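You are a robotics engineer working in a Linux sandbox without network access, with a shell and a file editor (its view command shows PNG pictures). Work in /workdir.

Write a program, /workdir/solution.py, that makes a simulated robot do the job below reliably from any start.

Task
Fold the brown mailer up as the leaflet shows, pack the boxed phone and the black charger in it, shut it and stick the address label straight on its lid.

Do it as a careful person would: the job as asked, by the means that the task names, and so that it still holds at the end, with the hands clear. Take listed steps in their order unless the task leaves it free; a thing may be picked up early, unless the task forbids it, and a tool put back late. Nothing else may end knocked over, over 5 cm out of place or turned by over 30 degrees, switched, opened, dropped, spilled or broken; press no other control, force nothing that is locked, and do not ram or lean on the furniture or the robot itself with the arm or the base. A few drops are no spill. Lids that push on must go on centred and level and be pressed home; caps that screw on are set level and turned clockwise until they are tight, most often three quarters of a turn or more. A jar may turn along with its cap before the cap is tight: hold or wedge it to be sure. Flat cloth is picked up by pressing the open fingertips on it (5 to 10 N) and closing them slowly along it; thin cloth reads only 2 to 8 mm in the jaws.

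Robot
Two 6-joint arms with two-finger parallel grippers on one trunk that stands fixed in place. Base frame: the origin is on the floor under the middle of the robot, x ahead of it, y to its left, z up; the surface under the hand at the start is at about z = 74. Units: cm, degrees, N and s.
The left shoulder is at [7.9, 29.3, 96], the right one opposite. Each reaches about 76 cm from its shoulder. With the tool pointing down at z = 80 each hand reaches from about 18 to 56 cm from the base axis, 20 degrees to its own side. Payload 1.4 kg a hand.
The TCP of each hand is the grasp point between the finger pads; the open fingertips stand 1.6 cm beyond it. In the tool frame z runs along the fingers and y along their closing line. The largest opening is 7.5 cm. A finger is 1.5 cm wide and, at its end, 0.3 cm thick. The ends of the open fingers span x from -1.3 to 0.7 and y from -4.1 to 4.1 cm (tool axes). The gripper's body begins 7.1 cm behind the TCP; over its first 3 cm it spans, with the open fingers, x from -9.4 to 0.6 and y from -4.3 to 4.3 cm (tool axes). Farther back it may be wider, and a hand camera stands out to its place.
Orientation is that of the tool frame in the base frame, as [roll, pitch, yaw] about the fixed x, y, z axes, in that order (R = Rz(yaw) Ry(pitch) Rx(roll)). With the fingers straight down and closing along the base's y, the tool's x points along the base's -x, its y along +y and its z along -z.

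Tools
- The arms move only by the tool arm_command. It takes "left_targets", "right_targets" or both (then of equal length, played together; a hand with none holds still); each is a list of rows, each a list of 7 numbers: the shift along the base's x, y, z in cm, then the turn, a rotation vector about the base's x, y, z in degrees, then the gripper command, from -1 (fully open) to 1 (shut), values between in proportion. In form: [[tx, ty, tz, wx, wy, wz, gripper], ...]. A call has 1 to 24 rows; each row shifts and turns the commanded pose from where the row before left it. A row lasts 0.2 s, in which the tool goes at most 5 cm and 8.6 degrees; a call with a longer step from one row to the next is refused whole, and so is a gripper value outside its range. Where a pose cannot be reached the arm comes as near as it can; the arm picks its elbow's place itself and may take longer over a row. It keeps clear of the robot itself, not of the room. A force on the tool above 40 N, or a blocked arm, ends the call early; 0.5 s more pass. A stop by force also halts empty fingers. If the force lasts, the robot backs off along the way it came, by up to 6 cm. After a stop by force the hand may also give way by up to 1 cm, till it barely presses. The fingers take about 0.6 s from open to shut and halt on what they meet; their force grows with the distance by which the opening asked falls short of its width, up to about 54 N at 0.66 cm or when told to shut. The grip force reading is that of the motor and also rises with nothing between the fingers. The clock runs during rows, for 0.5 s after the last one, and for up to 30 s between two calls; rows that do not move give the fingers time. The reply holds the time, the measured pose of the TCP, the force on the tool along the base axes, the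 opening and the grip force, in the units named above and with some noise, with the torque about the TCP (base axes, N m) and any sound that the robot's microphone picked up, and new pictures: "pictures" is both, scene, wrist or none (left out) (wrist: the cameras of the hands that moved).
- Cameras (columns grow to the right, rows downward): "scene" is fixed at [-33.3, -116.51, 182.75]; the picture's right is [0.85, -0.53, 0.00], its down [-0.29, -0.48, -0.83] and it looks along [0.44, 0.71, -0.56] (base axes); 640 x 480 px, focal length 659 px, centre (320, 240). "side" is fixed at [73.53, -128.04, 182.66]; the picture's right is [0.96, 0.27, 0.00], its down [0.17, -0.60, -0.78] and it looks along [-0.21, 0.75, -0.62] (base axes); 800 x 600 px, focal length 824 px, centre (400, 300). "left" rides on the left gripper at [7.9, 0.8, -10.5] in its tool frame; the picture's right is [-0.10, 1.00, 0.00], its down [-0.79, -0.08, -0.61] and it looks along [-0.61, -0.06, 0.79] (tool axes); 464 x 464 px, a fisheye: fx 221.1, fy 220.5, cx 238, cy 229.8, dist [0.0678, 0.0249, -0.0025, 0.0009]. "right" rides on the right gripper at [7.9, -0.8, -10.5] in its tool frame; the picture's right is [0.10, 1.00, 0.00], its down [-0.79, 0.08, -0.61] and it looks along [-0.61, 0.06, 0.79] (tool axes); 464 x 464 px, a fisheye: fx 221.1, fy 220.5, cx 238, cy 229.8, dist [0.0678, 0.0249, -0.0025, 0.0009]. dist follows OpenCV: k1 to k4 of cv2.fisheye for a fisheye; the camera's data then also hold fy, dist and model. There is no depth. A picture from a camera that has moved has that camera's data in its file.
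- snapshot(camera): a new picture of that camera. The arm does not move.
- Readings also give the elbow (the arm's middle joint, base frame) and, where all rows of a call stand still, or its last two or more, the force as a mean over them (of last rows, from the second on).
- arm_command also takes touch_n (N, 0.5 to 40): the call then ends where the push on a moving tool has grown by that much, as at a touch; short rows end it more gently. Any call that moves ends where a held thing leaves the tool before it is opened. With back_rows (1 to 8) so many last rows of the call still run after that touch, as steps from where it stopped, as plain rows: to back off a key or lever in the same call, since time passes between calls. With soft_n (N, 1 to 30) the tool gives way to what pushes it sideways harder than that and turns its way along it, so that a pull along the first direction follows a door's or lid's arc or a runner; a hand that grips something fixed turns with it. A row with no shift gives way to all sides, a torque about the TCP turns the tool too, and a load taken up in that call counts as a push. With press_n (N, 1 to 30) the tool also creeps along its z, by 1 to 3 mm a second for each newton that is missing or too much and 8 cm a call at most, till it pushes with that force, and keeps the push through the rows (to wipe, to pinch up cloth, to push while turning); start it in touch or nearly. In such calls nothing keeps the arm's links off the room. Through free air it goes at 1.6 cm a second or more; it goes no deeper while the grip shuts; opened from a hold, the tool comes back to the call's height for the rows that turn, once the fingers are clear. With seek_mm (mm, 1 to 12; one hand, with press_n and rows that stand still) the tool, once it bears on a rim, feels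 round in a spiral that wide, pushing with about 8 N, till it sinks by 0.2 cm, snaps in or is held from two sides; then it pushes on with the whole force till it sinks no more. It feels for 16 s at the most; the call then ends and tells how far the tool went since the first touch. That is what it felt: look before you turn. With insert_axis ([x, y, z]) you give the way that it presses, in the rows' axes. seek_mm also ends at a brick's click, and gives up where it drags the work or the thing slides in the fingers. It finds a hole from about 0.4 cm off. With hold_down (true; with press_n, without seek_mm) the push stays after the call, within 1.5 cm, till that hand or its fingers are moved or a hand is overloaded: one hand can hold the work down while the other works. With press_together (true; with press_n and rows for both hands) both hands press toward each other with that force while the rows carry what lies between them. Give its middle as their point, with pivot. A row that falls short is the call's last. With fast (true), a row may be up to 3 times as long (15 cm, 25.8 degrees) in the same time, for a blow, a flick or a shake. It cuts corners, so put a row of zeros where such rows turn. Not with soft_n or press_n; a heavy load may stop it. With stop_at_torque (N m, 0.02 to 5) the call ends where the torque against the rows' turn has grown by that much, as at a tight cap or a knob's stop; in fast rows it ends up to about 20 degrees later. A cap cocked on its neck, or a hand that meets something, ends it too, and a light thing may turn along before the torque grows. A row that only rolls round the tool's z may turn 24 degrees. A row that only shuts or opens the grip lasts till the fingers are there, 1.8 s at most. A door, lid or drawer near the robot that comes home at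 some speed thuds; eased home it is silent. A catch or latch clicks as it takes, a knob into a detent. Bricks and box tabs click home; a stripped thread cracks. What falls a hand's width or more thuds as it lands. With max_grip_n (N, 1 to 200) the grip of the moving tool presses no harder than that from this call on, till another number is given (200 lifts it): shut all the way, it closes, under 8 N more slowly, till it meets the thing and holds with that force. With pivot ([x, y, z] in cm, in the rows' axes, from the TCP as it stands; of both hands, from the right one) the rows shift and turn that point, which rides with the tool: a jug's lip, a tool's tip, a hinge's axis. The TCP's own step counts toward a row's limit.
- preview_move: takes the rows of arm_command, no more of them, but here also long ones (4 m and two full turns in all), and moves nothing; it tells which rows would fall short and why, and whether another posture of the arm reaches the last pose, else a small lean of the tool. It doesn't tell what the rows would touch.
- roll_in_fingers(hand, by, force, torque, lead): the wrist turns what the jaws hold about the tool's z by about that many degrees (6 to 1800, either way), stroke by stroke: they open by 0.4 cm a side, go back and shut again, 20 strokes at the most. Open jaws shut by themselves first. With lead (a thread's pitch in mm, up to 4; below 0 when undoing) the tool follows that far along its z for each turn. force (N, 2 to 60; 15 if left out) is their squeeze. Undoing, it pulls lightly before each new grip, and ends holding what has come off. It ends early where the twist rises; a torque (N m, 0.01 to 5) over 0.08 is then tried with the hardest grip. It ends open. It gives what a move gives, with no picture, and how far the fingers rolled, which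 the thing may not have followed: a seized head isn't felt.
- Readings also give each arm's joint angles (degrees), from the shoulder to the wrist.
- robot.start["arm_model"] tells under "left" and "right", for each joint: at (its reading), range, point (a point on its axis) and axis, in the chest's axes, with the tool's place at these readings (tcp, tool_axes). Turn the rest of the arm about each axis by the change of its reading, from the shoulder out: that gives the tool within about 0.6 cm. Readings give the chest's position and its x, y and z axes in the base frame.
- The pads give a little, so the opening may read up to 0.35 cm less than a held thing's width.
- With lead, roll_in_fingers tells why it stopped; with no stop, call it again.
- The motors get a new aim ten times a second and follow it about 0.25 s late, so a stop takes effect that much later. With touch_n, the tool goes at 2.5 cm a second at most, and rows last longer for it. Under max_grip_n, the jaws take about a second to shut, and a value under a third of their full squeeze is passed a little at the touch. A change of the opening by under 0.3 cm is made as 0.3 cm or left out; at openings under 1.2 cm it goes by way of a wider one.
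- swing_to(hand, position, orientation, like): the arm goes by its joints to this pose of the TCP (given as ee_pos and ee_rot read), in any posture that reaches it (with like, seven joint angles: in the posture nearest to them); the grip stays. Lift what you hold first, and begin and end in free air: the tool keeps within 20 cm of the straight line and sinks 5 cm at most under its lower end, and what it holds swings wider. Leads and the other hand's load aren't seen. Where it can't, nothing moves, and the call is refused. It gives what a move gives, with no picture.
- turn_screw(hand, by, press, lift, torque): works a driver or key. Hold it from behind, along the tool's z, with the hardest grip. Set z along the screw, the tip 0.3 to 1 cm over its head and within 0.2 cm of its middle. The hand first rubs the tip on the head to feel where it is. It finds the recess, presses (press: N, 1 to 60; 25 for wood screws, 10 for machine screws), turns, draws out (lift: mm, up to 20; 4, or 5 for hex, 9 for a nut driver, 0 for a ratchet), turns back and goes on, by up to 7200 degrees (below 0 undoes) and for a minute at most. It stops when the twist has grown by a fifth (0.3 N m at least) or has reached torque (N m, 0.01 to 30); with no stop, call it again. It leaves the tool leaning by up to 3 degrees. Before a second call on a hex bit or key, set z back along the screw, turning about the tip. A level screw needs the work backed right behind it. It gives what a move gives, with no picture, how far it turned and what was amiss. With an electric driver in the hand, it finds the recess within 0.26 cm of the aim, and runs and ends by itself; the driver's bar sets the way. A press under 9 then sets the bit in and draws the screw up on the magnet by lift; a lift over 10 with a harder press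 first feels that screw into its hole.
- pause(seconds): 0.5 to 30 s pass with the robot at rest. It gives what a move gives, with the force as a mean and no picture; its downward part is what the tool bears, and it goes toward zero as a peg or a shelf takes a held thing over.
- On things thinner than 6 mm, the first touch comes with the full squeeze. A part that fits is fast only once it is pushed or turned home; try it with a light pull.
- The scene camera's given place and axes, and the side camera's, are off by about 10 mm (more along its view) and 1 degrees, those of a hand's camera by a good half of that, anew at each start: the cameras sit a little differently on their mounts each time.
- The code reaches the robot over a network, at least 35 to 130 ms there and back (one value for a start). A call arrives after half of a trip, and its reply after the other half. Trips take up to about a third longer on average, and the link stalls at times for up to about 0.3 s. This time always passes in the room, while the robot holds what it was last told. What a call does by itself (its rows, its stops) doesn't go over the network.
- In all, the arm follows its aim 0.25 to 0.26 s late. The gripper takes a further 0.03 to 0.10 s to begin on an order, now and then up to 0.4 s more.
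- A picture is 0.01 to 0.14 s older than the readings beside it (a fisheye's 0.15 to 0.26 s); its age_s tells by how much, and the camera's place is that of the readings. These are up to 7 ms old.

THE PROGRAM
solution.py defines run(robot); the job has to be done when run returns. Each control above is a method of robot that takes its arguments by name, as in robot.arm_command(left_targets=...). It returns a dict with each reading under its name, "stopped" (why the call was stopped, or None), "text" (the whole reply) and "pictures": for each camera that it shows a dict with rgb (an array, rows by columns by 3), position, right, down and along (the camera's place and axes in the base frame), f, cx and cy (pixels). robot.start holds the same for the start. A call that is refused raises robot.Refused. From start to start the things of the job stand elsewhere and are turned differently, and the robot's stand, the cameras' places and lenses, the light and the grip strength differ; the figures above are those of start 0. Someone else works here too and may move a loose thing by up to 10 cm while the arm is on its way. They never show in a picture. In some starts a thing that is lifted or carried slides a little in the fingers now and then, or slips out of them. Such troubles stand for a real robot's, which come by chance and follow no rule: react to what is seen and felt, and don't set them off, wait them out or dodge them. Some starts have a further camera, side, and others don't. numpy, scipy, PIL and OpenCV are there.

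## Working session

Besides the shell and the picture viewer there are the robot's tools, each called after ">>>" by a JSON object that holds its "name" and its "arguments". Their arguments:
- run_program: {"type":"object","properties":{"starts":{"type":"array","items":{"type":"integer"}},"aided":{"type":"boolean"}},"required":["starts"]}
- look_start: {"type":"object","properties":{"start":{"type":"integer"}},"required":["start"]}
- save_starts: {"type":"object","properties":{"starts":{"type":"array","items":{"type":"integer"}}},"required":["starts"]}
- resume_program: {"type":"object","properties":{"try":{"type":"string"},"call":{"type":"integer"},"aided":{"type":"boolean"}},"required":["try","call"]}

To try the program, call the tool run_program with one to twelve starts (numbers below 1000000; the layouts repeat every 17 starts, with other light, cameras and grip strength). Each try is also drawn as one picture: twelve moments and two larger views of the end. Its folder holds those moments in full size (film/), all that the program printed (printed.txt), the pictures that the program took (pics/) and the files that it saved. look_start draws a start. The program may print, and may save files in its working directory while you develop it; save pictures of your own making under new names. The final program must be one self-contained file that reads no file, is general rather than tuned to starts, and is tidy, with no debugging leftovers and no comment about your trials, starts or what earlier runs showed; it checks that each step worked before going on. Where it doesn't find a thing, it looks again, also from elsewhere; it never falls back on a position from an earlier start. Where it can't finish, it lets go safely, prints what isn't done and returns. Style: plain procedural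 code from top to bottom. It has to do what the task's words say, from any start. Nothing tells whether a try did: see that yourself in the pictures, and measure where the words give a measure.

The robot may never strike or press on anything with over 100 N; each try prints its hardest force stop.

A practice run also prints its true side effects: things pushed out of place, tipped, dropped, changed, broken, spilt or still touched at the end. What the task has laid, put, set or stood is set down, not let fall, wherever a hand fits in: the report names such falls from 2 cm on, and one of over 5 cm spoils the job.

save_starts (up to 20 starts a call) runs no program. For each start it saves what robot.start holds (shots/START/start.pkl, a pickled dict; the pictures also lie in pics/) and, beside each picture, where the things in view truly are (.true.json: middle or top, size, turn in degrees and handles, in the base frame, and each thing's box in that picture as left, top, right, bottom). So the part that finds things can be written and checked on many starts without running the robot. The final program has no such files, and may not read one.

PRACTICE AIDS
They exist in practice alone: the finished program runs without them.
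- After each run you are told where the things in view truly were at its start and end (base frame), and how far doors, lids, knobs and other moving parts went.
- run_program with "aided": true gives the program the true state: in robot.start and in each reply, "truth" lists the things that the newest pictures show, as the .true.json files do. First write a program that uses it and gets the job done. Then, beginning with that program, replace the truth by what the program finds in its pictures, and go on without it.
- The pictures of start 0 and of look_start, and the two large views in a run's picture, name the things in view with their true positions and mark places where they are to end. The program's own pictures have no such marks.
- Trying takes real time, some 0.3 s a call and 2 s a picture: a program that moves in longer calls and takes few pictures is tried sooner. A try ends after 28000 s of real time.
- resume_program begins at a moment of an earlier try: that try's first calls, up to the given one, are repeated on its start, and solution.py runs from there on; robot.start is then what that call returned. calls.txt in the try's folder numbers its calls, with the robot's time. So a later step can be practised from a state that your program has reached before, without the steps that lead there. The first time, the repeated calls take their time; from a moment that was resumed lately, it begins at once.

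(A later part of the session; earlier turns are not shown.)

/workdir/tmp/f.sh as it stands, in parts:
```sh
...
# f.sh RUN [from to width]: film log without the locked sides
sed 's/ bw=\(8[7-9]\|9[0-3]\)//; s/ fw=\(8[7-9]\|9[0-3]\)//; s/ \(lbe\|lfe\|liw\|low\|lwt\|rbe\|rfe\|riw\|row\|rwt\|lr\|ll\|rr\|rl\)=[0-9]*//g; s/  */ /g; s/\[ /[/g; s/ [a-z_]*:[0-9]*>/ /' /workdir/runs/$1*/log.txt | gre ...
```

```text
truly, at the end (base frame, cm): brown mailer middle [42.3, -1.2, 74.2], turned -93.0 degrees; boxed phone middle [58.6, -31.7, 74.8], turned -114.0 degrees; brown mailer inside top [42.7, -1.2, 74.4], turned -93.0 degrees; black charger middle [46.9, -36.6, 75.0], turned 20.0 degrees; address label middle [31.9, 34.0, 81.5], turned -59.0 degrees; brown mailer right front ear middle [38.3, -10.5, 77.6], turned to 89.5 degrees (shut 90.0, open 0.0); brown mailer right wall top middle [41.8, -10.7, 80.8], turned to 74.4 degrees (shut 90.0, open 0.0); brown mailer right inner wall middle [41.8, -10.4, 77.6], turned to 105.8 degrees (shut 90.0, open 0.0); brown mailer right outer wall middle [41.7, -11.0, 77.4], turned to 89.8 degrees (shut 90.0, open 0.0); brown mailer right back ear middle [45.2, -10.9, 77.6], turned to 89.5 degrees (shut 90.0, open 0.0); brown mailer front wall middle [36.5, -0.8, 77.4], turned to 82.4 degrees (shut 90.0, open 0.0); brown mailer right lid wing middle [48.7, -12.7, 85.8], turned to 0.1 degrees (shut 90.0, open 0.0); brown mailer back wall middle [48.1, -1.5, 77.4], turned to 82.0 degrees (shut 90.0, open 0.0); brown mailer lid middle [49.3, -1.6, 85.8], turned to -0.2 degrees (shut 90.0, open 0.0); brown mailer left inner wall middle [42.9, 9.8, 81.6], turned to 74.7 degrees (shut 90.0, open 0.0); brown mailer left wall top middle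 [43.1, 12.6, 79.8], turned to 25.7 degrees (shut 90.0, open 0.0)
truly, parts that move: brown mailer left wall top turns from 90 (shut) to 0 (open) degrees: 0 at the start, -7.8 to 83.9 on the way, 25.7 at the end; brown mailer left inner wall turns from 90 (shut) to 0 (open) degrees: 0 at the start, 0 to 130.3 on the way, 74.7 at the end; brown mailer right wall top turns from 90 (shut) to 0 (open) degrees: 0 at the start, -0.1 to 98.9 on the way, 74.4 at the end; brown mailer left outer wall turns from 90 (shut) to 0 (open) degrees: -0 at the start, -0.1 to 92 on the way, 52.6 at the end; brown mailer right outer wall turns from 90 (shut) to 0 (open) degrees: -0 at the start, -0.3 to 90.4 on the way, 89.8 at the end; brown mailer right inner wall turns from 90 (shut) to 0 (open) degrees: 0 at the start, -0.1 to 111.5 on the way, 105.8 at the end; brown mailer right back ear turns from 90 (shut) to 0 (open) degrees: 0 at the start, 0 to 172 on the way, 89.5 at the end; brown mailer left back ear turns from 90 (shut) to 0 (open) degrees: 0 at the start, 0 to 172 on the way, 89.5 at the end
Trouble trying to roll the left side in: stopped in row 2 (left hand): the force on the tool passed its limit at 40 N (the readings are from after the stop); the commanded pose is now the measured one
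Trouble trying to roll the left side in: stopped in row 2 (left hand): the force on the tool passed its limit at 40 N (the readings are from after the stop); the commanded pose is now the measured one
Trouble trying to roll the left side in: stopped in row 2 (left hand): the force on the tool passed its limit at 40 N (the readings are from after the stop); the commanded pose is now the measured one
Trouble trying to roll the left side in: stopped in row 2 (left hand): the force on the tool passed its limit at 40 N (the readings are from after the stop); the commanded pose is now the measured one
TROUBLE roll the left side in failed four times
end roll the left side in M(42.3,-1.2,-3,t0) bw=82 fw=82 lbe=90 lfe=88 liw=75 low=53 lwt=26 rbe=90 rfe=90 riw=106 row=90 rwt=74

start 116: the program ran to its end; ended at 226 s after 145 calls; force stops 0; side effects: none; picture: runs/112_start116/film.png
truly, at the start (base frame, cm): brown mailer middle [43.2, 16.4, 74.1], turned -66.0 degrees; boxed phone middle [59.5, -8.5, 74.8], turned -133.0 degrees; brown mailer inside top [43.6, 16.6, 74.3], turned -66.0 degrees; black charger middle [43.8, -17.0, 75.0], turned -5.0 degrees; address label middle [36.5, 49.3, 81.5], turned -97.0 degrees; brown mailer left wall top middle [36.4, 31.6, 74.1], turned to 0.0 degrees (shut 90.0, open 0.0); brown mailer left inner wall middle [34.9, 34.8, 74.1], turned to 0.0 degrees (shut 90.0, open 0.0); brown mailer left outer wall middle [37.8, 28.3, 74.1], turned to -0.0 degrees (shut 90.0, open 0.0); brown mailer left front ear middle [30.6, 23.7, 74.1], turned to -0.0 degrees (shut 90.0, open 0.0); brown mailer right front ear middle [40.3, 2.1, 74.1], turned to -0.0 degrees (shut 90.0, open 0.0); brown mailer left back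 ear middle [46.1, 30.7, 74.1], turned to 0.0 degrees (shut 90.0, open 0.0); label feeder middle [40.1, 48.8, 77.7], turned -97.0 degrees; brown mailer front wall middle [35.4, 12.9, 74.1], turned to 0.0 degrees (shut 90.0, open 0.0); brown mailer left lid wing middle [54.3, 33.6, 74.1], turned to 0.0 degrees (shut 90.0, open 0.0); brown mailer back wall middle [51.1, 20.0, 74.1], turned to -0.0 degrees (shut 90.0, open 0.0); brown mailer right outer wall middle [48.6, 4.5, 74.1], turned to -0.0 degrees (shut 90.0, open 0.0)
truly, at the end (base frame, cm): brown mailer middle [43.3, 16.5, 74.2], turned -65.0 degrees; boxed phone middle [34.4, -30.5, 75.0], turned -179.0 degrees; brown mailer inside top [43.7, 16.7, 74.3], turned -65.0 degrees; black charger middle [51.5, -22.5, 75.0], turned 0.0 degrees; address label middle [36.5, 49.3, 81.5], turned -97.0 degrees; brown mailer right back ear middle [56.0, 9.2, 74.2], turned to 0.1 degrees (shut 90.0, open 0.0); brown mailer back wall middle [51.2, 20.1, 74.1], turned to 0.0 degrees (shut 90.0, open 0.0); brown mailer right outer wall middle [48.8, 4.6, 74.2], turned to 0.0 degrees (shut 90.0, open 0.0); brown mailer left back ear middle [47.3, 28.2, 76.5], turned to 101.7 degrees (shut 90.0, open 0.0); brown mailer right wall top middle [50.3, 1.3, 74.2], turned to -0.0 degrees (shut 90.0, open 0.0); brown mailer right lid wing middle [63.5, 13.5, 74.2], turned to 0.0 degrees (shut 90.0, open 0.0); brown mailer lid middle [58.9, 23.6, 74.2], turned to 0.0 degrees (shut 90.0, open 0.0); brown mailer left outer wall middle [37.9, 28.4, 74.2], turned to 0.0 degrees (shut 90.0, open 0.0); brown mailer right inner wall middle [51.7, -1.9, 74.2], turned to -0.0 degrees (shut 90.0, open 0.0); brown mailer right front ear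 middle [40.5, 2.1, 74.2], turned to -0.0 degrees (shut 90.0, open 0.0); brown mailer left wall top middle [36.4, 31.7, 74.2], turned to -0.0 degrees (shut 90.0, open 0.0)
truly, parts that move: brown mailer left wall top turns from 90 (shut) to 0 (open) degrees: 0 at the start, 0 to 0 on the way, -0 at the end; brown mailer left inner wall turns from 90 (shut) to 0 (open) degrees: 0 at the start, 0 to 0 on the way, -0 at the end; brown mailer left outer wall turns from 90 (shut) to 0 (open) degrees: -0 at the start, -0 to -0 on the way, 0 at the end; brown mailer left front ear turns from 90 (shut) to 0 (open) degrees: -0 at the start, -0 to -0 on the way, -0 at the end; brown mailer right front ear turns from 90 (shut) to 0 (open) degrees: -0 at the start, -0 to -0 on the way, -0 at the end; brown mailer left back ear turns from 90 (shut) to 0 (open) degrees: 0 at the start, 0 to 172 on the way, 101.7 at the end; brown mailer front wall turns from 90 (shut) to 0 (open) degrees: 0 at the start, 0 to 0 on the way, -0 at the end; brown mailer left lid wing turns from 90 (shut) to 0 (open) degrees: 0 at the start, 0 to 0 on the way, 0 at the end
Trouble trying to fold a back ear: the right hand did not get to its place
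Trouble trying to fold a back ear: the right hand did not get to its place
Trouble trying to fold a back ear: the right hand did not get to its place
Trouble trying to fold a back ear: the right hand did not get to its place
TROUBLE fold a back ear failed four times
end fold a back ear M(43.3,16.5,25,t0) lbe=102

start 118: the program ran to its end; ended at 669 s after 344 calls; force stops 3, the hardest at 40 N; side effects: parcel left back ear is still touched; picture: runs/112_start118/film.png
truly, at the start (base frame, cm): brown mailer middle [44.3, 3.3, 74.1], turned -122.0 degrees; boxed phone middle [48.5, -34.2, 74.8], turned 123.0 degrees; brown mailer inside top [44.7, 3.1, 74.3], turned -122.0 degrees; black charger middle [35.8, -31.0, 75.0], turned 94.0 degrees; address label middle [36.1, 35.8, 81.5], turned -96.0 degrees; brown mailer front wall middle [37.0, 8.0, 74.1], turned to 0.0 degrees (shut 90.0, open 0.0); brown mailer right inner wall middle [33.5, -13.7, 74.1], turned to 0.0 degrees (shut 90.0, open 0.0); brown mailer right front ear middle [30.8, -2.1, 74.1], turned to -0.0 degrees (shut 90.0, open 0.0); brown mailer right wall top middle [35.4, -10.8, 74.1], turned to 0.0 degrees (shut 90.0, open 0.0); brown mailer left front ear middle [43.5, 17.9, 74.1], turned to -0.0 degrees (shut 90.0, open 0.0); brown mailer right outer wall middle [37.3, -7.7, 74.1], turned to -0.0 degrees (shut 90.0, open 0.0); brown mailer right back ear middle [45.2, -11.3, 74.1], turned to 0.0 degrees (shut 90.0, open 0.0); brown mailer left outer wall middle [51.3, 14.4, 74.1], turned to -0.0 degrees (shut 90.0, open 0.0); brown mailer back wall middle [51.6, -1.3, 74.1], turned to -0.0 degrees (shut 90.0, open 0.0); brown mailer left wall top middle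 [53.3, 17.4, 74.1], turned to 0.0 degrees (shut 90.0, open 0.0); label feeder middle [39.8, 35.5, 77.7], turned -96.0 degrees
truly, at the end (base frame, cm): brown mailer middle [38.0, 1.7, 74.2], turned -85.0 degrees; boxed phone middle [48.5, -34.2, 74.8], turned 123.0 degrees; brown mailer inside top [38.4, 1.7, 74.4], turned -85.0 degrees; black charger middle [35.8, -31.0, 75.0], turned 94.0 degrees; address label middle [36.1, 35.8, 81.5], turned -96.0 degrees; brown mailer left back ear middle [40.3, 11.5, 77.6], turned to 88.1 degrees (shut 90.0, open 0.0); brown mailer left front ear middle [33.0, 10.6, 77.8], turned to 92.5 degrees (shut 90.0, open 0.0); brown mailer left outer wall middle [36.7, 14.7, 74.2], turned to 0.3 degrees (shut 90.0, open 0.0); brown mailer left lid wing middle [43.0, 13.3, 86.0], turned to 0.0 degrees (shut 90.0, open 0.0); brown mailer left wall top middle [36.4, 18.3, 74.3], turned to 0.5 degrees (shut 90.0, open 0.0); brown mailer back wall middle [43.6, 2.2, 77.6], turned to 85.4 degrees (shut 90.0, open 0.0); brown mailer left inner wall middle [36.0, 21.8, 74.3], turned to 0.0 degrees (shut 90.0, open 0.0); brown mailer front wall middle [31.6, 1.0, 77.2], turned to 73.4 degrees (shut 90.0, open 0.0); brown mailer lid middle [44.1, 2.2, 86.0], turned to 0.2 degrees (shut 90.0, open 0.0); brown mailer right inner wall middle [39.0, -9.9, 82.1], turned to 75.2 degrees (shut 90.0, open 0.0); brown mailer right lid wing middle [45.1, -8.8, 86.0], turned to 0.0 degrees (shut 90.0, open 0.0)
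truly, parts that move: brown mailer front wall turns from 90 (shut) to 0 (open) degrees: 0 at the start, 0 to 139.8 on the way, 73.4 at the end; brown mailer right inner wall turns from 90 (shut) to 0 (open) degrees: 0 at the start, -0.1 to 124.4 on the way, 75.2 at the end; brown mailer right front ear turns from 90 (shut) to 0 (open) degrees: -0 at the start, -8.3 to 172 on the way, 94 at the end; brown mailer right wall top turns from 90 (shut) to 0 (open) degrees: 0 at the start, -11.1 to 67.5 on the way, 10.5 at the end; brown mailer left front ear turns from 90 (shut) to 0 (open) degrees: -0 at the start, -8.3 to 172 on the way, 92.5 at the end; brown mailer right outer wall turns from 90 (shut) to 0 (open) degrees: -0 at the start, -0.3 to 93.3 on the way, 90.6 at the end; brown mailer right back ear turns from 90 (shut) to 0 (open) degrees: 0 at the start, 0 to 172 on the way, 94.1 at the end; brown mailer left outer wall turns from 90 (shut) to 0 (open) degrees: -0 at the start, -0 to 7.8 on the way, 0.3 at the end
Trouble trying to fold the front wall: stopped in row 1 (right hand): the force on the tool passed its limit at 40 N (the readings are from after the stop); the commanded pose is now the measured one
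Trouble trying to roll the right side in: stopped in row 2 (right hand): the force on the tool passed its limit at 40 N (the readings are from after the stop); the commanded pose is now the measured one
Trouble trying to roll the right side in: stopped in row 1 (right hand): the force on the tool passed its limit at 40 N (the readings are from after the stop); the commanded pose is now the measured one
TROUBLE roll the right side in failed four times
end roll the right side in M(38.0,1.7,5,t1) bw=85 fw=73 lbe=88 lfe=92 rbe=94 rfe=94 riw=75 row=91 rwt=10
```

```bash
cd /workdir; for n in 102 105 118; do echo "--- $n"; sed -n '/== 10 /,$p' runs/112_start$n/log.txt | sed 's/  */ /g; s/\[ /[/g; s/ [a-z_]*:[0-9]*>/ /' | head -44 | cut -c1-190 | grep -v -E 'rise:|look:6'; done
```

```text
--- 102
== 10 roll the right side in @245
#246 take_back_ear:49 R[8.5 9.6 10.1] w4.56 g0 F[-4 -2 0] 
#247 take_back_ear:50 R[8.6 9.5 3.5] w4.56 g0 F[-2 0 1] 
#248 take_back_ear:51 R[8.6 9.5 3.3] w0.22 g51 F[0 0 1] 
#249 turn_back_wall:85 R[5.3 9.4 4.3] w0.22 g50 F[-1 1 7] 
#250 take_back_ear:49 L[5.1 9.9 11.7] w4.56 g0 F[-2 2 0] 
#251 take_back_ear:50 L[5.4 9.7 4.7] w4.56 g0 F[-4 0 0] 
#252 take_back_ear:51 L[5.4 9.7 4.7] w0.22 g52 F[-1 0 2] 
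#253 hold_back_wall_up:215 L[6.1 9.9 4.7] w0.22 g51 F[4 -1 4] R[5.6 9.1 4.4] w0.22 g51 F[1 2 1] 
#254 let_go:52 R[5.6 9. 4.4] w0.22 g51 F[0 0 1] 
#255 let_go:54 R[5.7 9. 4.4] w4.01 g0 F[0 0 2] 
#256 let_go:55 R[0.6 8.7 10.5] w4.01 g0 F[2 1 -1] 
#257 turn_back_wall:85 L[3.4 10. 3.5] w0.22 g51 F[2 0 3] 
 LOOK 38.8,0.5,-2 z0.0 m0.71 1s bk=89 fw=85 lbe=96 lfe=96 rbe=88 rfe=93 | T M(38.6,0.7,-1,t0) bw=90 fw=84 lbe=94 lfe=97 rbe=88 rfe=93
#261 square_front_wall:228 R[-8.9 4.8 5.4] w0.00 g40 F[0 0 1] 
#262 square_front_wall:229 R[-4.5 5.4 5.2] w0.00 g40 F[-4 -3 0] 
#263 square_front_wall:230 R[-8.5 5.1 10.2] w0.00 g40 F[1 -1 -1] 
#264 raise_side:259 L[2.2 10. 3.4] w0.22 g51 F[0 1 4] 
#265 raise_side:260 R[-1. 25.8 2.2] w0.00 g40 F[0 0 1] 
#266 raise_side:261 R[-1.7 22.6 1.4] w0.00 g39 F[1 -5 -2] 
#267 raise_side:262 L[1.9 10.1 3.5] w0.22 g51 F[1 4 3] R[-1.8 17.1 7.9] w0.00 g40 F[0 -2 -2] 
#268 raise_side:264 R[-1.4 14.6 8.2] w5.98 g0 F[0 -2 2] 
#269 roll_side:280 R[-1.8 7.4 5.2] w6.17 g0 F[0 -3 4] 
#270 roll_side:283 R[-1.4 7.9 2.6] w3.89 g1 F[-2 -1 2] 
#271 roll_side:286 R[-1.4 9.1 2.1] w0.86 g54 F[0 0 4] 
#272 roll_side:288 R[-1.5 9.1 2.1] w1.27 g0 F[0 0 1] 
#273 roll_side:289 R[-1.5 9.2 2.1] w0.91 g24 F[0 0 3] 
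#274 roll_side:292 R[-1.6 9.2 2.1] w0.91 g23 F[1 0 9] 
#275 roll_side:292 R[-1.7 9.2 2. ] w0.91 g24 F[0 0 16] 
#276 roll_side:286 R[-2.2 8.7 0.8] w2.83 g0 F[-1 -1 1] 
#277 roll_side:286 R[-2.2 9.3 0.9] w0.86 g51 F[1 2 0] 
#278 roll_side:288 R[-2.3 9.3 1.2] w1.27 g1 F[0 1 -2] 
#279 roll_side:289 R[-2.3 9.4 1.2] w0.89 g28 F[0 0 0] 
#280 roll_side:292 R[-2.4 9.4 1.1] w0.89 g28 F[1 1 4] 
#281 roll_side:292 R[-2.7 9.4 0.9] w0.89 g27 F[1 -1 19] 
#282 roll_side:286 R[-2.7 9.7 0.6] w2.40 g0 F[1 2 0] STOP stopped in row 2 (right hand): the force on the tool passed its limit at 40 N (the reading 
Trouble trying to roll the right side in: stopped in row 2 (right hand): the force on the tool passed its limit at 40 N (the readings are from after the stop); the commanded pose is now the 
#283 let_go:52 R[-2.7 9.6 0.6] w2.76 g0 F[0 -1 1] 
#284 let_go:54 R[-2.8 9.9 0.6] w3.96 g0 F[-2 0 1] 
#285 let_go:55 R[-5.9 9.8 8.1] w3.96 g0 F[0 0 -2] 
--- 105
== 10 roll the right side in @254
#255 take_back_ear:49 R[8.7 9.8 10.5] w4.42 g0 F[-3 -2 0] 
#256 take_back_ear:50 R[8.5 9.5 3.5] w4.42 g0 F[-3 0 1] 
#257 take_back_ear:51 R[8.6 9.5 3.4] w0.21 g52 F[-1 -1 0] 
#258 turn_back_wall:85 R[5.2 9.5 4.6] w0.21 g52 F[-1 0 6] 
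#259 take_back_ear:49 L[5.4 9.4 11.7] w4.48 g0 F[-4 4 0] 
#260 take_back_ear:50 L[5.4 9.4 4.6] w4.48 g0 F[-3 2 1] 
#261 take_back_ear:51 L[5.6 9.4 4.6] w0.22 g52 F[0 0 1] 
#262 hold_back_wall_up:215 L[5.3 9.6 4.6] w0.21 g52 F[-2 2 2] R[4.8 9.6 4.6] w0.21 g52 F[-4 0 6] 
#263 let_go:52 R[4.7 9.5 4.6] w0.21 g52 F[-2 0 3] 
#264 let_go:54 R[4.8 9.5 4.7] w4.00 g0 F[-1 1 1] 
#265 let_go:55 R[-0.1 9.1 11.1] w4.00 g0 F[1 0 -2] 
#266 turn_back_wall:85 L[2.7 9.4 3.8] w0.21 g52 F[-2 0 8] 
 LOOK 37.6,-0.2,-0 z-0.0 m0.69 1s bk=86 fw=80 lbe=91 lfe=79 rbe=90 rfe=88 | T M(36.7,-0.3,-1,t0) bw=86 fw=80 lbe=90 lfe=80 rbe=90 rfe=88
#270 square_front_wall:228 R[-9.1 4.8 5.5] w0.00 g39 F[-1 -1 0] 
#271 square_front_wall:229 R[-4.4 5.4 5.3] w0.00 g39 F[-4 -2 0] 
#272 square_front_wall:230 R[-8.6 5.5 10.4] w0.00 g39 F[0 0 -2] 
#273 raise_side:259 L[2.3 10.5 2.6] w0.21 g52 F[-1 0 2] 
#274 raise_side:260 R[-1.6 26.2 2.2] w0.00 g39 F[0 0 1] 
#275 raise_side:261 R[-1.6 21.8 1.9] w0.00 g39 F[1 -1 -1] 
#276 raise_side:262 L[2.2 10. 2.6] w0.21 g52 F[-1 1 0] R[-1.6 17. 8.4] w0.00 g40 F[0 0 -1] 
#277 raise_side:264 R[-1.2 14.6 8.4] w6.01 g0 F[0 -1 1] 
#278 roll_side:280 R[-2.6 8.2 4.1] w6.15 g0 F[0 0 -1] 
#279 roll_side:283 R[-1.2 8.6 2.5] w3.86 g0 F[-2 -2 1] 
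#280 roll_side:286 R[-1.5 9.1 1.3] w0.20 g52 F[2 2 0] 
#281 roll_side:288 R[-1.5 9.4 1.6] w1.30 g0 F[2 2 -2] 
#282 roll_side:289 R[-1.5 9.3 1.7] w0.27 g11 F[1 2 0] 
#283 roll_side:292 R[-1.5 9.3 1.5] w0.27 g11 F[0 0 4] 
#284 roll_side:292 R[-1.6 9.4 1.5] w0.27 g11 F[0 0 12] 
#285 roll_side:286 R[-1.9 9. 0.9] w2.76 g0 F[-2 -3 0] 
#286 roll_side:286 R[-1.7 9.1 1.3] w0.20 g52 F[1 1 -1] 
#287 roll_side:288 R[-1.7 9.1 1.7] w1.30 g0 F[1 1 -1] 
#288 roll_side:289 R[-1.7 9.1 1.8] w0.27 g13 F[0 1 0] 
#289 roll_side:292 R[-1.7 9.2 1.6] w0.27 g13 F[-1 0 5] 
#290 roll_side:292 R[-1.9 9.3 1.5] w0.27 g14 F[0 0 19] 
#291 roll_side:286 R[-2.6 9.9 0.6] w2.74 g0 F[1 -1 2] 
#292 roll_side:286 R[-1.7 9.1 1.4] w0.20 g52 F[2 2 -1] 
#293 roll_side:288 R[-1.6 9.3 1.7] w1.30 g0 F[1 2 -1] 
#294 roll_side:289 R[-1.5 9.2 1.8] w0.27 g9 F[0 1 0] 
#295 roll_side:292 R[-1.5 9.3 1.6] w0.27 g8 F[1 0 5] 
#296 roll_side:292 R[-1.6 9.3 1.5] w0.27 g8 F[0 1 7] 
#297 roll_side:286 R[-1.6 9.1 1.1] w0.20 g52 F[2 1 1] 
--- 118
== 10 roll the right side in @229
#230 take_back_ear:49 R[8.6 9.5 10.3] w4.45 g0 F[-3 -3 -1] 
#231 take_back_ear:50 R[8.8 9.6 3.3] w4.45 g0 F[-4 -1 0] 
#232 take_back_ear:51 R[8.9 9.6 3.4] w0.21 g58 F[-2 -2 0] 
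#233 turn_back_wall:85 R[5.3 9.5 4.7] w0.21 g58 F[-1 1 8] 
#234 take_back_ear:49 L[5.2 9.5 11.6] w4.45 g0 F[1 -1 1] 
#235 take_back_ear:50 L[5.1 9.4 4.8] w4.45 g0 F[-3 0 0] 
#236 take_back_ear:51 L[5.3 9.4 4.7] w0.21 g58 F[-2 1 1] 
#237 hold_back_wall_up:215 L[5.1 9.5 4.7] w0.21 g58 F[-3 2 3] R[4.9 9.8 4.7] w0.21 g58 F[-5 -2 5] 
#238 let_go:52 R[4.9 9.8 4.8] w0.21 g58 F[0 1 2] 
#239 let_go:54 R[5. 9.8 4.8] w3.99 g0 F[-1 -1 1] 
#240 let_go:55 R[-0. 10. 11.] w3.99 g0 F[2 1 -1] 
#241 turn_back_wall:85 L[2.5 9.4 3.6] w0.21 g58 F[-1 0 6] 
 LOOK 37.7,-0.2,1 z-0.1 m0.57 1s bk=86 fw=71 lbe=86 lfe=91 rbe=93 rfe=93 | T M(36.9,0.7,2,t0) bw=86 fw=72 lbe=88 lfe=93 rbe=91 rfe=94
#245 square_front_wall:228 R[-9. 5. 5.2] w0.00 g44 F[-1 0 0] 
#246 square_front_wall:229 R[-4.3 5.4 5.2] w0.00 g44 F[-4 -2 1] 
#247 square_front_wall:230 R[-8.6 5.4 10.1] w0.00 g44 F[0 0 -2] 
#248 raise_side:259 L[3.1 10.4 3.5] w0.21 g58 F[-1 0 6] 
#249 raise_side:260 R[-1.2 26. 2. ] w0.00 g45 F[0 0 1] 
#250 raise_side:261 R[-1.7 22.5 1.5] w0.00 g45 F[1 -3 1] 
#251 raise_side:262 L[3.2 10.2 3.6] w0.21 g58 F[-1 3 4] R[-2. 17.3 8. ] w0.00 g44 F[-1 -1 -2] 
#252 raise_side:264 R[-1.3 14.8 8.4] w6.01 g0 F[1 -2 3] 
#253 roll_side:280 R[-2. 7.6 4.8] w6.09 g0 F[1 -2 2] 
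#254 roll_side:283 R[-1.4 8. 2.9] w3.93 g1 F[-2 -3 4] 
#255 roll_side:286 R[-1.3 9.3 2.5] w0.84 g58 F[-2 -1 7] 
#256 roll_side:288 R[-1.1 9.2 2.6] w1.49 g20 F[0 -1 4] 
#257 roll_side:289 R[-1.1 9.1 2.6] w1.72 g12 F[-1 -1 4] 
#258 roll_side:292 R[-1.2 9.1 2.5] w1.72 g12 F[0 -1 12] 
#259 roll_side:292 R[-1.3 9.1 2.1] w1.68 g10 F[0 -1 14] 
#260 roll_side:286 R[-1.6 8.7 1.4] w2.83 g3 F[0 0 3] 
#261 roll_side:286 R[-2.1 9.4 1.3] w0.84 g54 F[0 1 -1] 
#262 roll_side:288 R[-2. 9.2 1.4] w1.34 g8 F[0 0 0] 
#263 roll_side:289 R[-2. 9.3 1.4] w1.26 g7 F[1 2 0] 
#264 roll_side:292 R[-2.2 9.3 1.3] w1.11 g7 F[1 1 2] 
#265 roll_side:292 R[-2.5 9.4 0.8] w0.99 g9 F[1 1 15] 
#266 roll_side:286 R[-2.2 9.3 0.6] w2.35 g0 F[-1 0 1] STOP stopped in row 2 (right hand): the force on the tool passed its limit at 40 N (the reading 
Trouble trying to roll the right side in: stopped in row 2 (right hand): the force on the tool passed its limit at 40 N (the readings are from after the stop); the commanded pose is now the 
#267 let_go:52 R[-2.3 9.2 0.7] w2.79 g1 F[0 -1 -1] 
#268 let_go:54 R[-2.3 9.2 0.7] w4.01 g0 F[0 0 0] 
#269 let_go:55 R[-5.4 10.2 8.2] w3.99 g0 F[0 0 -2] 
```

```bash
cd /workdir; cat > tmp/s.sh <<'E'
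#!/bin/bash
# s.sh RUN 'from-regex' 'keep-regex' N
sed -n "/$2/,\$p" /workdir/runs/$1*/log.txt | sed 's/  */ /g; s/\[ /[/g; s/ [a-z_]*:[0-9]*>/ /; s/ STOP stopped in row \([0-9]*\) (\(.\)[a-z]* hand).*/ STOP\1\2/; s/ (the readings.*//' | grep -E "$3" | head -${4:-30} | cut -c1-${5:-170}
E
chmod +x tmp/s.sh; for n in 103 104 107 108 109 111 112; do echo "--- $n"; tmp/s.sh 112_start$n '== 10 ' 'raise_side:26[12]|roll_side:28[036]|click|LOOK|STOP|== 11' 19 150 | sed 's/LOOK.*| T/T/; s/_side//' ; done
```

```text
--- 103
 T M(39.4,-0.9,-3,t0) bw=87 fw=80 lbe=91 lfe=84 rbe=90 rfe=85
#268 raise:261 R[-1.6 22.6 1.6] w0.00 g44 F[1 -3 0] 
#269 raise:262 L[1.9 10.1 3.7] w0.20 g59 F[-1 2 4] R[-2.1 17.3 7.9] w0.00 g44 F[-2 -2 -2] 
#271 roll:280 R[-1.8 8.6 5.5] w6.11 g0 F[-5 -11 9] 
#272 roll:283 R[0.9 7.4 6.5] w3.84 g0 F[-7 -10 22] 
#273 roll:286 R[1.9 5.4 7.3] w0.00 g0 F[0 0 2] STOP11r
 T M(39.6,3.1,-5,t0) bw=87 fw=90 lbe=102 lfe=84 rbe=92 rfe
#284 raise:261 R[-1.6 21.6 2. ] w0.00 g0 F[0 0 2] 
#285 raise:262 L[1.8 8.4 4.1] w0.20 g59 F[0 2 2] R[-1.8 17.1 8.1] w0.00 g0 F[0 -1 -1] 
#287 roll:280 R[-1.6 7.6 5.2] w6.13 g1 F[0 -3 5] 
#288 roll:283 R[-1.5 8.4 2.6] w3.66 g0 F[-2 -2 2] 
#289 roll:286 R[-1.4 9.3 2.1] w0.86 g53 F[0 0 4] 
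#291 roll:289 R[-1.5 9.4 1.9] w0.89 g31 F[0 0 0] click, click 
 T M(40.0,3.0,-3,t1) bw=87 fw=91 lbe=100 lfe=84 rbe=90 rfe=
== 11 roll the left side in @301
#307 raise:260 L[-1.6 23.8 13.3] w0.00 g46 F[0 0 0] STOP6l
#309 raise:261 L[-1.8 20.4 7.9] w0.00 g45 F[2 0 0] 
#310 raise:262 L[-1.6 17.5 7.9] w0.00 g45 F[2 1 -1] R[-0.8 8.6 4. ] w0.86 g59 F[-1 -1 4] 
#312 roll:280 L[-2.1 8. 4.4] w6.10 g1 F[2 2 1] 
--- 104
 T M(37.6,-5.8,-2,t0) bw=89 fw=84 lbe=93 lfe=87 rbe=90 rfe=93
#268 raise:261 R[-1.2 22.8 1.5] w0.00 g45 F[0 -4 0] 
#269 raise:262 L[2.5 10.4 3.5] w0.22 g59 F[0 4 4] R[-1.5 17.4 8.1] w0.00 g45 F[1 -3 -1] 
#271 roll:280 R[-1.6 7.8 5.1] w6.14 g0 F[2 -3 3] 
#272 roll:283 R[-1. 7.9 2.5] w3.85 g1 F[-2 -1 3] 
#273 roll:286 R[-1. 9.2 2.1] w0.86 g58 F[1 0 6] 
#277 roll:292 R[-1.4 9.4 1.6] w1.01 g6 F[0 0 12] click, click 
 T M(38.6,-5.5,1,t0) bw=90 fw=88 lbe=91 lfe=87 rbe=90 rfe=
== 11 roll the left side in @287
#293 raise:260 L[-1.2 24.3 12.3] w0.00 g44 F[-1 0 -1] STOP7l
#295 raise:261 L[-1.4 20.6 8.4] w0.00 g44 F[0 2 2] 
#296 raise:262 L[-1.5 17.5 8.1] w0.00 g44 F[0 2 -2] R[-1. 8.6 3.9] w0.86 g59 F[-2 -1 4] 
#298 roll:280 L[-1.9 8.1 4.3] w6.10 g0 F[-1 2 0] 
#299 roll:283 L[-1.6 8.7 2.5] w3.76 g1 F[-1 3 3] 
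#300 roll:286 L[-1.3 9.5 2. ] w0.88 g33 F[2 -1 4] 
#305 roll:286 L[-2.1 10. 0.7] w2.77 g0 F[1 0 -1] STOP2l
 T M(39.0,-5.8,0,t0) bw=89 fw=88 lbe=90 l
 T [52.6, -30.0, 74.8] 0.0 0
 T [52.6, -30.0, 74.8] 0.0 0
--- 107
 T M(36.6,-0.1,-3,t0) bw=88 fw=81 lbe=92 lfe=85 rbe=90 rfe=93
#256 raise:261 R[-1.5 22.5 1.6] w0.00 g38 F[1 -3 0] 
#257 raise:262 L[2.6 10.3 3.4] w0.21 g51 F[-1 3 3] R[-1.9 17.5 8. ] w0.00 g37 F[-1 -1 -1] 
#259 roll:280 R[-1.7 7.6 5.1] w6.17 g0 F[-1 -1 2] 
#260 roll:283 R[-1.1 7.7 2.9] w3.90 g0 F[-1 -1 2] 
#261 roll:286 R[-1.2 8.9 2. ] w0.87 g51 F[2 3 3] 
#265 roll:292 R[-1.6 9.3 1.9] w0.90 g25 F[0 0 15] click, click 
 T M(37.3,0.4,-2,t0) bw=89 fw=89 lbe=92 lfe=85 rbe=90 rfe=
== 11 roll the left side in @275
#282 raise:261 L[-0.8 21.6 8.1] w0.00 g38 F[1 6 1] 
#283 raise:262 L[-0.6 17.6 8.6] w0.00 g38 F[2 1 0] R[-1.2 8.9 3.9] w0.88 g51 F[-2 -1 6] 
#285 roll:280 L[-1.9 8.1 4.6] w6.10 g0 F[-1 2 0] 
#286 roll:283 L[-1.4 8.7 2.5] w3.68 g1 F[-2 2 3] 
#287 roll:286 L[-1.1 9.8 2.1] w0.86 g41 F[1 0 4] 
#291 roll:292 L[-2. 9.9 0.5] w0.88 g30 F[3 -1 6] click, click 
 T M(37.6,0.3,-2,t0) bw=89 fw=89 lbe=90 l
 T [45.0, -31.4, 74.8] -1.0 0
 T [45.0, -31.4, 74.8] -1.0 0
 T M(37.1,0.0,-1,t0) bw=89 fw=89 lbe=90 l
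--- 108
 T M(38.8,-1.0,-1,t0) bw=91 fw=84 l=-4 lbe=91 lfe=84 rbe=91 rfe=93
#242 raise:261 R[-1.4 22.5 1.5] w0.00 g41 F[1 -5 -1] 
#243 raise:262 L[2.8 10.2 3.6] w0.21 g54 F[0 4 3] R[-1.7 17.3 8. ] w0.00 g41 F[0 -2 -2] 
#245 roll:280 R[-1.9 7.4 4.9] w6.12 g0 F[0 0 0] 
#246 roll:283 R[-1.3 8.3 2.6] w3.04 g0 F[-2 -5 1] 
#247 roll:286 R[-1.1 9. 1.9] w1.93 g1 F[0 0 0] STOP9r
#248 roll:286 R[-1.4 9.2 1.8] w0.84 g54 F[1 1 2] 
#253 roll:286 R[-2. 8.8 1. ] w2.80 g0 F[-1 -1 0] 
#254 roll:286 R[-2. 9.4 1.1] w0.84 g54 F[2 3 1] 
#259 roll:286 R[-2.6 9.6 0.6] w2.48 g0 F[-1 -1 2] STOP2r
 T M(39.4,-1.0,2,t0) bw=91 fw=79 lbe=89 lfe=84 rbe=90 rfe=8
#271 raise:261 R[-1.9 21.8 1.7] w0.00 g42 F[1 0 -2] 
#272 raise:262 L[2.8 9.7 4.1] w0.21 g54 F[-1 2 2] R[-1.7 17.1 8.5] w0.00 g42 F[0 -1 -1] 
#274 roll:280 R[-2.6 8.2 4.7] w6.12 g1 F[1 -4 2] 
#275 roll:283 R[-1.4 5.8 4.8] w5.53 g54 F[-6 -9 12] 
#276 roll:286 R[-1.2 6.3 4.7] w5.04 g54 F[-5 -5 18] 
#277 roll:286 R[-1.2 6.5 4.6] w4.41 g54 F[-6 -3 16] 
#278 roll:286 R[-1.1 6.8 4.6] w3.57 g53 F[-5 -2 17] 
#279 roll:286 R[-1.1 7.1 4.5] w2.52 g51 F[-6 -1 16] 
--- 109
 T M(39.2,1.3,-3,t0) bw=90 fw=77 lbe=94 lfe=82 rbe=88 rfe=85
#250 raise:261 R[-1.6 22.7 1.5] w0.00 g38 F[-1 -3 0] 
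#251 raise:262 L[2.1 10.3 3.5] w0.23 g51 F[0 3 3] R[-1.9 17.5 7.9] w0.00 g38 F[0 -1 -2] 
#253 roll:280 R[-2.1 7.7 4.5] w6.16 g1 F[-1 0 1] 
#254 roll:283 R[-1.4 8. 2.6] w3.91 g0 F[-2 -2 3] 
#255 roll:286 R[-1.4 9.2 2.2] w0.87 g51 F[0 0 5] 
#260 roll:286 R[-2.2 8.8 0.8] w2.81 g0 F[-2 0 1] 
#261 roll:286 R[-2.3 9.5 0.9] w0.87 g45 F[1 1 -1] 
#266 roll:286 R[-3.1 10.1 0.3] w2.81 g0 F[0 -2 4] 
#267 roll:286 R[-2. 9.4 0.9] w0.84 g51 F[1 2 0] 
#268 roll:286 R[-2. 9.4 0.9] w0.84 g51 F[1 2 0] 
#273 roll:286 R[-1.7 9.3 0.9] w0.84 g51 F[2 1 -1] 
#274 roll:286 R[-1.7 9.3 0.9] w0.84 g51 F[1 3 -1] 
#279 roll:286 R[-2.9 9.9 0.3] w2.77 g0 F[0 -1 6] 
#280 roll:286 R[-1.8 8.9 0.8] w1.86 g0 F[2 1 -2] 
#281 roll:286 R[-1.9 9.2 0.8] w0.84 g52 F[1 2 -1] 
 T M(39.3,1.5,-2,t0) bw=90 fw=83 lbe=94 lfe=82 rbe=90 rfe=
== 11 roll the left side in @295
#301 raise:260 L[-1.4 24.5 13.6] w0.00 g37 F[-1 0 0] STOP6l
--- 111
 T M(38.3,1.1,-4,t0) bw=87 fw=85 lbe=96 lfe=84 rbe=88 rfe=94
#221 raise:261 R[-1.6 22.5 1.6] w0.00 g44 F[0 -4 -2] 
#222 raise:262 L[2.4 10. 3.6] w0.22 g58 F[0 4 3] R[-1.8 17.4 8. ] w0.00 g44 F[0 0 -1] 
#224 roll:280 R[-1.9 7.7 4.9] w6.14 g0 F[0 -2 0] 
#225 roll:283 R[-1.4 7.9 2.6] w3.89 g0 F[-2 -3 3] 
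#226 roll:286 R[-1.3 9.2 2. ] w0.86 g54 F[0 1 4] 
#231 roll:286 R[-1.9 9. 0.8] w2.79 g0 F[-2 -1 0] 
#232 roll:286 R[-1.9 9.3 0.9] w0.86 g58 F[1 2 1] 
#237 roll:286 R[-2.6 9.8 0.4] w2.77 g0 F[1 0 2] 
#238 roll:286 R[-2.1 9.4 0.9] w0.84 g58 F[2 2 0] 
#243 roll:286 R[-1.9 9.3 1. ] w0.84 g58 F[1 2 0] click, click 
#244 roll:286 R[-1.9 9.3 1. ] w0.84 g58 F[1 2 -1] 
 T M(38.5,1.4,-4,t0) bw=87 fw=88 lbe=96 lfe=84 rbe=90 rfe=
== 11 roll the left side in @254
#260 raise:260 L[-1.1 24.2 11.1] w0.00 g43 F[0 0 -1] STOP8l
#262 raise:261 L[-1.5 20.6 7.9] w0.00 g44 F[4 2 -1] 
#263 raise:262 L[-1.7 17.3 8.1] w0.00 g44 F[2 0 0] R[-0.9 8.1 4.2] w0.79 g58 F[-1 1 5] 
#265 roll:280 L[-2.8 8.3 3.7] w6.14 g0 F[0 0 -2] 
#266 roll:283 L[-1.6 8.8 2.1] w3.92 g0 F[-1 2 1] 
--- 112
 T M(40.2,-1.3,-3,t0) bw=87 fw=81 lbe=91 lfe=92 rbe=86 rfe=92
#221 raise:261 R[-1.6 22.3 1.5] w0.00 g44 F[1 -3 0] 
#222 raise:262 L[2. 10. 3.8] w0.22 g57 F[-1 2 4] R[-2. 17.3 8. ] w0.00 g44 F[1 -2 -2] 
#224 roll:280 R[-2. 7.7 4.5] w6.14 g0 F[-1 -1 0] 
#225 roll:283 R[-1.3 8. 2.6] w3.89 g0 F[-2 -2 3] 
#226 roll:286 R[-1.3 9.1 2.3] w0.85 g57 F[0 1 5] 
#231 roll:286 R[-2. 8.7 0.8] w2.77 g1 F[-2 -1 0] 
#232 roll:286 R[-1.9 9.1 0.9] w0.85 g56 F[0 3 -1] 
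#237 roll:286 R[-2.5 9.5 0.5] w2.77 g0 F[-1 0 4] 
#238 roll:286 R[-1.8 9.2 1. ] w0.85 g57 F[2 3 -2] 
#243 roll:286 R[-1.9 9.1 1.1] w0.85 g57 F[2 3 1] 
#244 roll:286 R[-1.9 9.1 1.1] w0.85 g57 F[2 3 -1] 
#249 roll:286 R[-2.3 10. 0.5] w2.81 g0 F[1 -1 6] 
#250 roll:286 R[-1.8 9.1 0.8] w0.85 g57 F[2 3 0] 
#251 roll:286 R[-1.8 9.2 0.8] w0.85 g57 F[2 2 -1] 
 T M(40.8,-1.0,-2,t0) bw=87 fw=83 lbe=91 lfe=92 rbe=90 rfe=8
== 11 roll the left side in @265
#272 raise:261 L[-1.6 20.9 7.8] w0.00 g43 F[2 3 1] 
#273 raise:262 L[-1.6 17.6 8.2] w0.00 g43 F[0 0 0] R[-1. 9.1 3.7] w0.85 g57 F[0 -2 6] 
```

```bash
cd /workdir; for n in 104 107 109 111 112; do echo "--- $n";  tmp/s.sh 112_start$n '== 10 ' 'LOOK' 2 400 | sed 's/LOOK.* bk/bk/'; done
```

```text
--- 104
 bk=89 fw=79 lbe=91 lfe=91 rbe=90 rfe=92 | T M(37.6,-5.8,-2,t0) bw=89 fw=84 lbe=93 lfe=87 rbe=90 rfe=93
 bk=91 fw=89 lbe=93 lfe=83 rbe=91 rfe=89 rl=98 rr=80 rw=90 | T M(38.6,-5.5,1,t0) bw=90 fw=88 lbe=91 lfe=87 rbe=90 rfe=90 riw=99 row=90 rwt=80
--- 107
 bk=87 fw=85 lbe=90 lfe=79 rbe=89 rfe=95 | T M(36.6,-0.1,-3,t0) bw=88 fw=81 lbe=92 lfe=85 rbe=90 rfe=93
 bk=89 fw=91 lbe=87 lfe=79 rbe=93 rfe=89 rl=98 rr=80 rw=92 | T M(37.3,0.4,-2,t0) bw=89 fw=89 lbe=92 lfe=85 rbe=90 rfe=90 riw=99 row=90 rwt=80
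--- 109
 bk=89 fw=77 lbe=92 lfe=79 rbe=89 rfe=86 | T M(39.2,1.3,-3,t0) bw=90 fw=77 lbe=94 lfe=82 rbe=88 rfe=85
 bk=90 fw=88 lbe=95 lfe=74 rbe=93 rfe=89 rl=99 rr=79 rw=91 | T M(39.3,1.5,-2,t0) bw=90 fw=83 lbe=94 lfe=82 rbe=90 rfe=90 riw=101 row=90 rwt=78
--- 111
 bk=85 fw=85 lbe=94 lfe=79 rbe=89 rfe=94 | T M(38.3,1.1,-4,t0) bw=87 fw=85 lbe=96 lfe=84 rbe=88 rfe=94
 bk=86 fw=90 lbe=93 lfe=78 rbe=92 rfe=86 rl=98 rr=79 rw=91 | T M(38.5,1.4,-4,t0) bw=87 fw=88 lbe=96 lfe=84 rbe=90 rfe=90 riw=100 row=90 rwt=79
--- 112
 bk=86 fw=81 lbe=92 lfe=92 rbe=84 rfe=92 | T M(40.2,-1.3,-3,t0) bw=87 fw=81 lbe=91 lfe=92 rbe=86 rfe=92
 bk=86 fw=84 lbe=90 lfe=93 rbe=84 rfe=87 rl=98 rr=80 rw=91 | T M(40.8,-1.0,-2,t0) bw=87 fw=83 lbe=91 lfe=92 rbe=90 rfe=89 riw=100 row=90 rwt=79
```

```bash
cd /workdir; for f in runs/0[5-9]*/log.txt runs/10*/log.txt; do if grep -q 'click.*fw=' $f; then echo "-- $(dirname $f)"; grep -B2 'click.*fw=' $f | sed 's/  */ /g; s/\[ /[/g' | grep -o -E '(w[0-9.]+ g[0-9]+ F\[[^]]*\]|click|bw=[0-9]*|fw=[0-9]*|[lr](iw|wt|ow|fe|be)=[-0-9]*|^#[0-9]*)' | tr '\n' ' ' | sed 's/ #/\n#/g' | cut -c1-200; echo; fi; done | tail -42; ls runs | sed -n '45,60p' | tr '\n' ' '
```

```text
-- runs/094_start19
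#403 bw=17 fw=88 lbe=89 lfe=98 rbe=90 rfe=90 riw=44 row=90 rwt=99
#405 bw=17 fw=87 lbe=91 lfe=98 rbe=90 rfe=90 riw=110 row=90 rwt=70
#407 click click bw=17 fw=87 lbe=91 lfe=98 rbe=90 rfe=90 riw=100 row=90 rwt=80 

-- runs/095_start19
#405 bw=17 fw=88 lbe=90 lfe=98 rbe=90 rfe=90 riw=110 row=90 rwt=70
#407 bw=17 fw=88 lbe=90 lfe=98 rbe=90 rfe=90 riw=102 row=90 rwt=78
#409 click click bw=17 fw=87 lbe=90 lfe=98 rbe=90 rfe=90 riw=100 row=90 rwt=80 

-- runs/097_start19
#454 w1.02 g7 F[0 1 1] w0.85 g59 F[-1 -1 7] bw=89 fw=88 lbe=90 lfe=90 liw=110 low=90 lwt=69 rbe=90 rfe=90 riw=101 row=90 rwt=80
#456 w1.00 g5 F[1 1 7] w0.85 g59 F[-1 -2 6] bw=89 fw=88 lbe=90 lfe=90 liw=110 low=90 lwt=69 rbe=90 rfe=90 riw=101 row=90 rwt=80
#458 w0.88 g31 F[1 -1 11] w0.85 g59 F[-1 -2 7] click click bw=89 fw=89 lbe=90 lfe=90 liw=99 low=90 lwt=81 rbe=90 rfe=90 riw=101 row=90 rwt=80 

-- runs/098_start19
#454 w1.00 g6 F[0 0 1] w0.85 g59 F[-1 -1 8] bw=89 fw=88 lbe=90 lfe=90 liw=110 low=90 lwt=69 rbe=90 rfe=90 riw=101 row=90 rwt=80
#456 w1.00 g5 F[1 1 8] w0.85 g59 F[0 0 7] bw=89 fw=88 lbe=90 lfe=90 liw=110 low=90 lwt=69 rbe=90 rfe=90 riw=101 row=90 rwt=80
#458 w0.95 g7 F[2 -1 10] w0.85 g59 F[0 -1 7] click click bw=89 fw=89 lbe=90 lfe=90 liw=99 low=90 lwt=81 rbe=90 rfe=90 riw=101 row=90 rwt=80 

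046_start0 047_start0 048_start0 049_start0 050_start0 051_start0 052_start0 053_start0 054_start0 055_start0 056_start0 057_start0 058_start0 059_start0 060_start0 061_start0 
```

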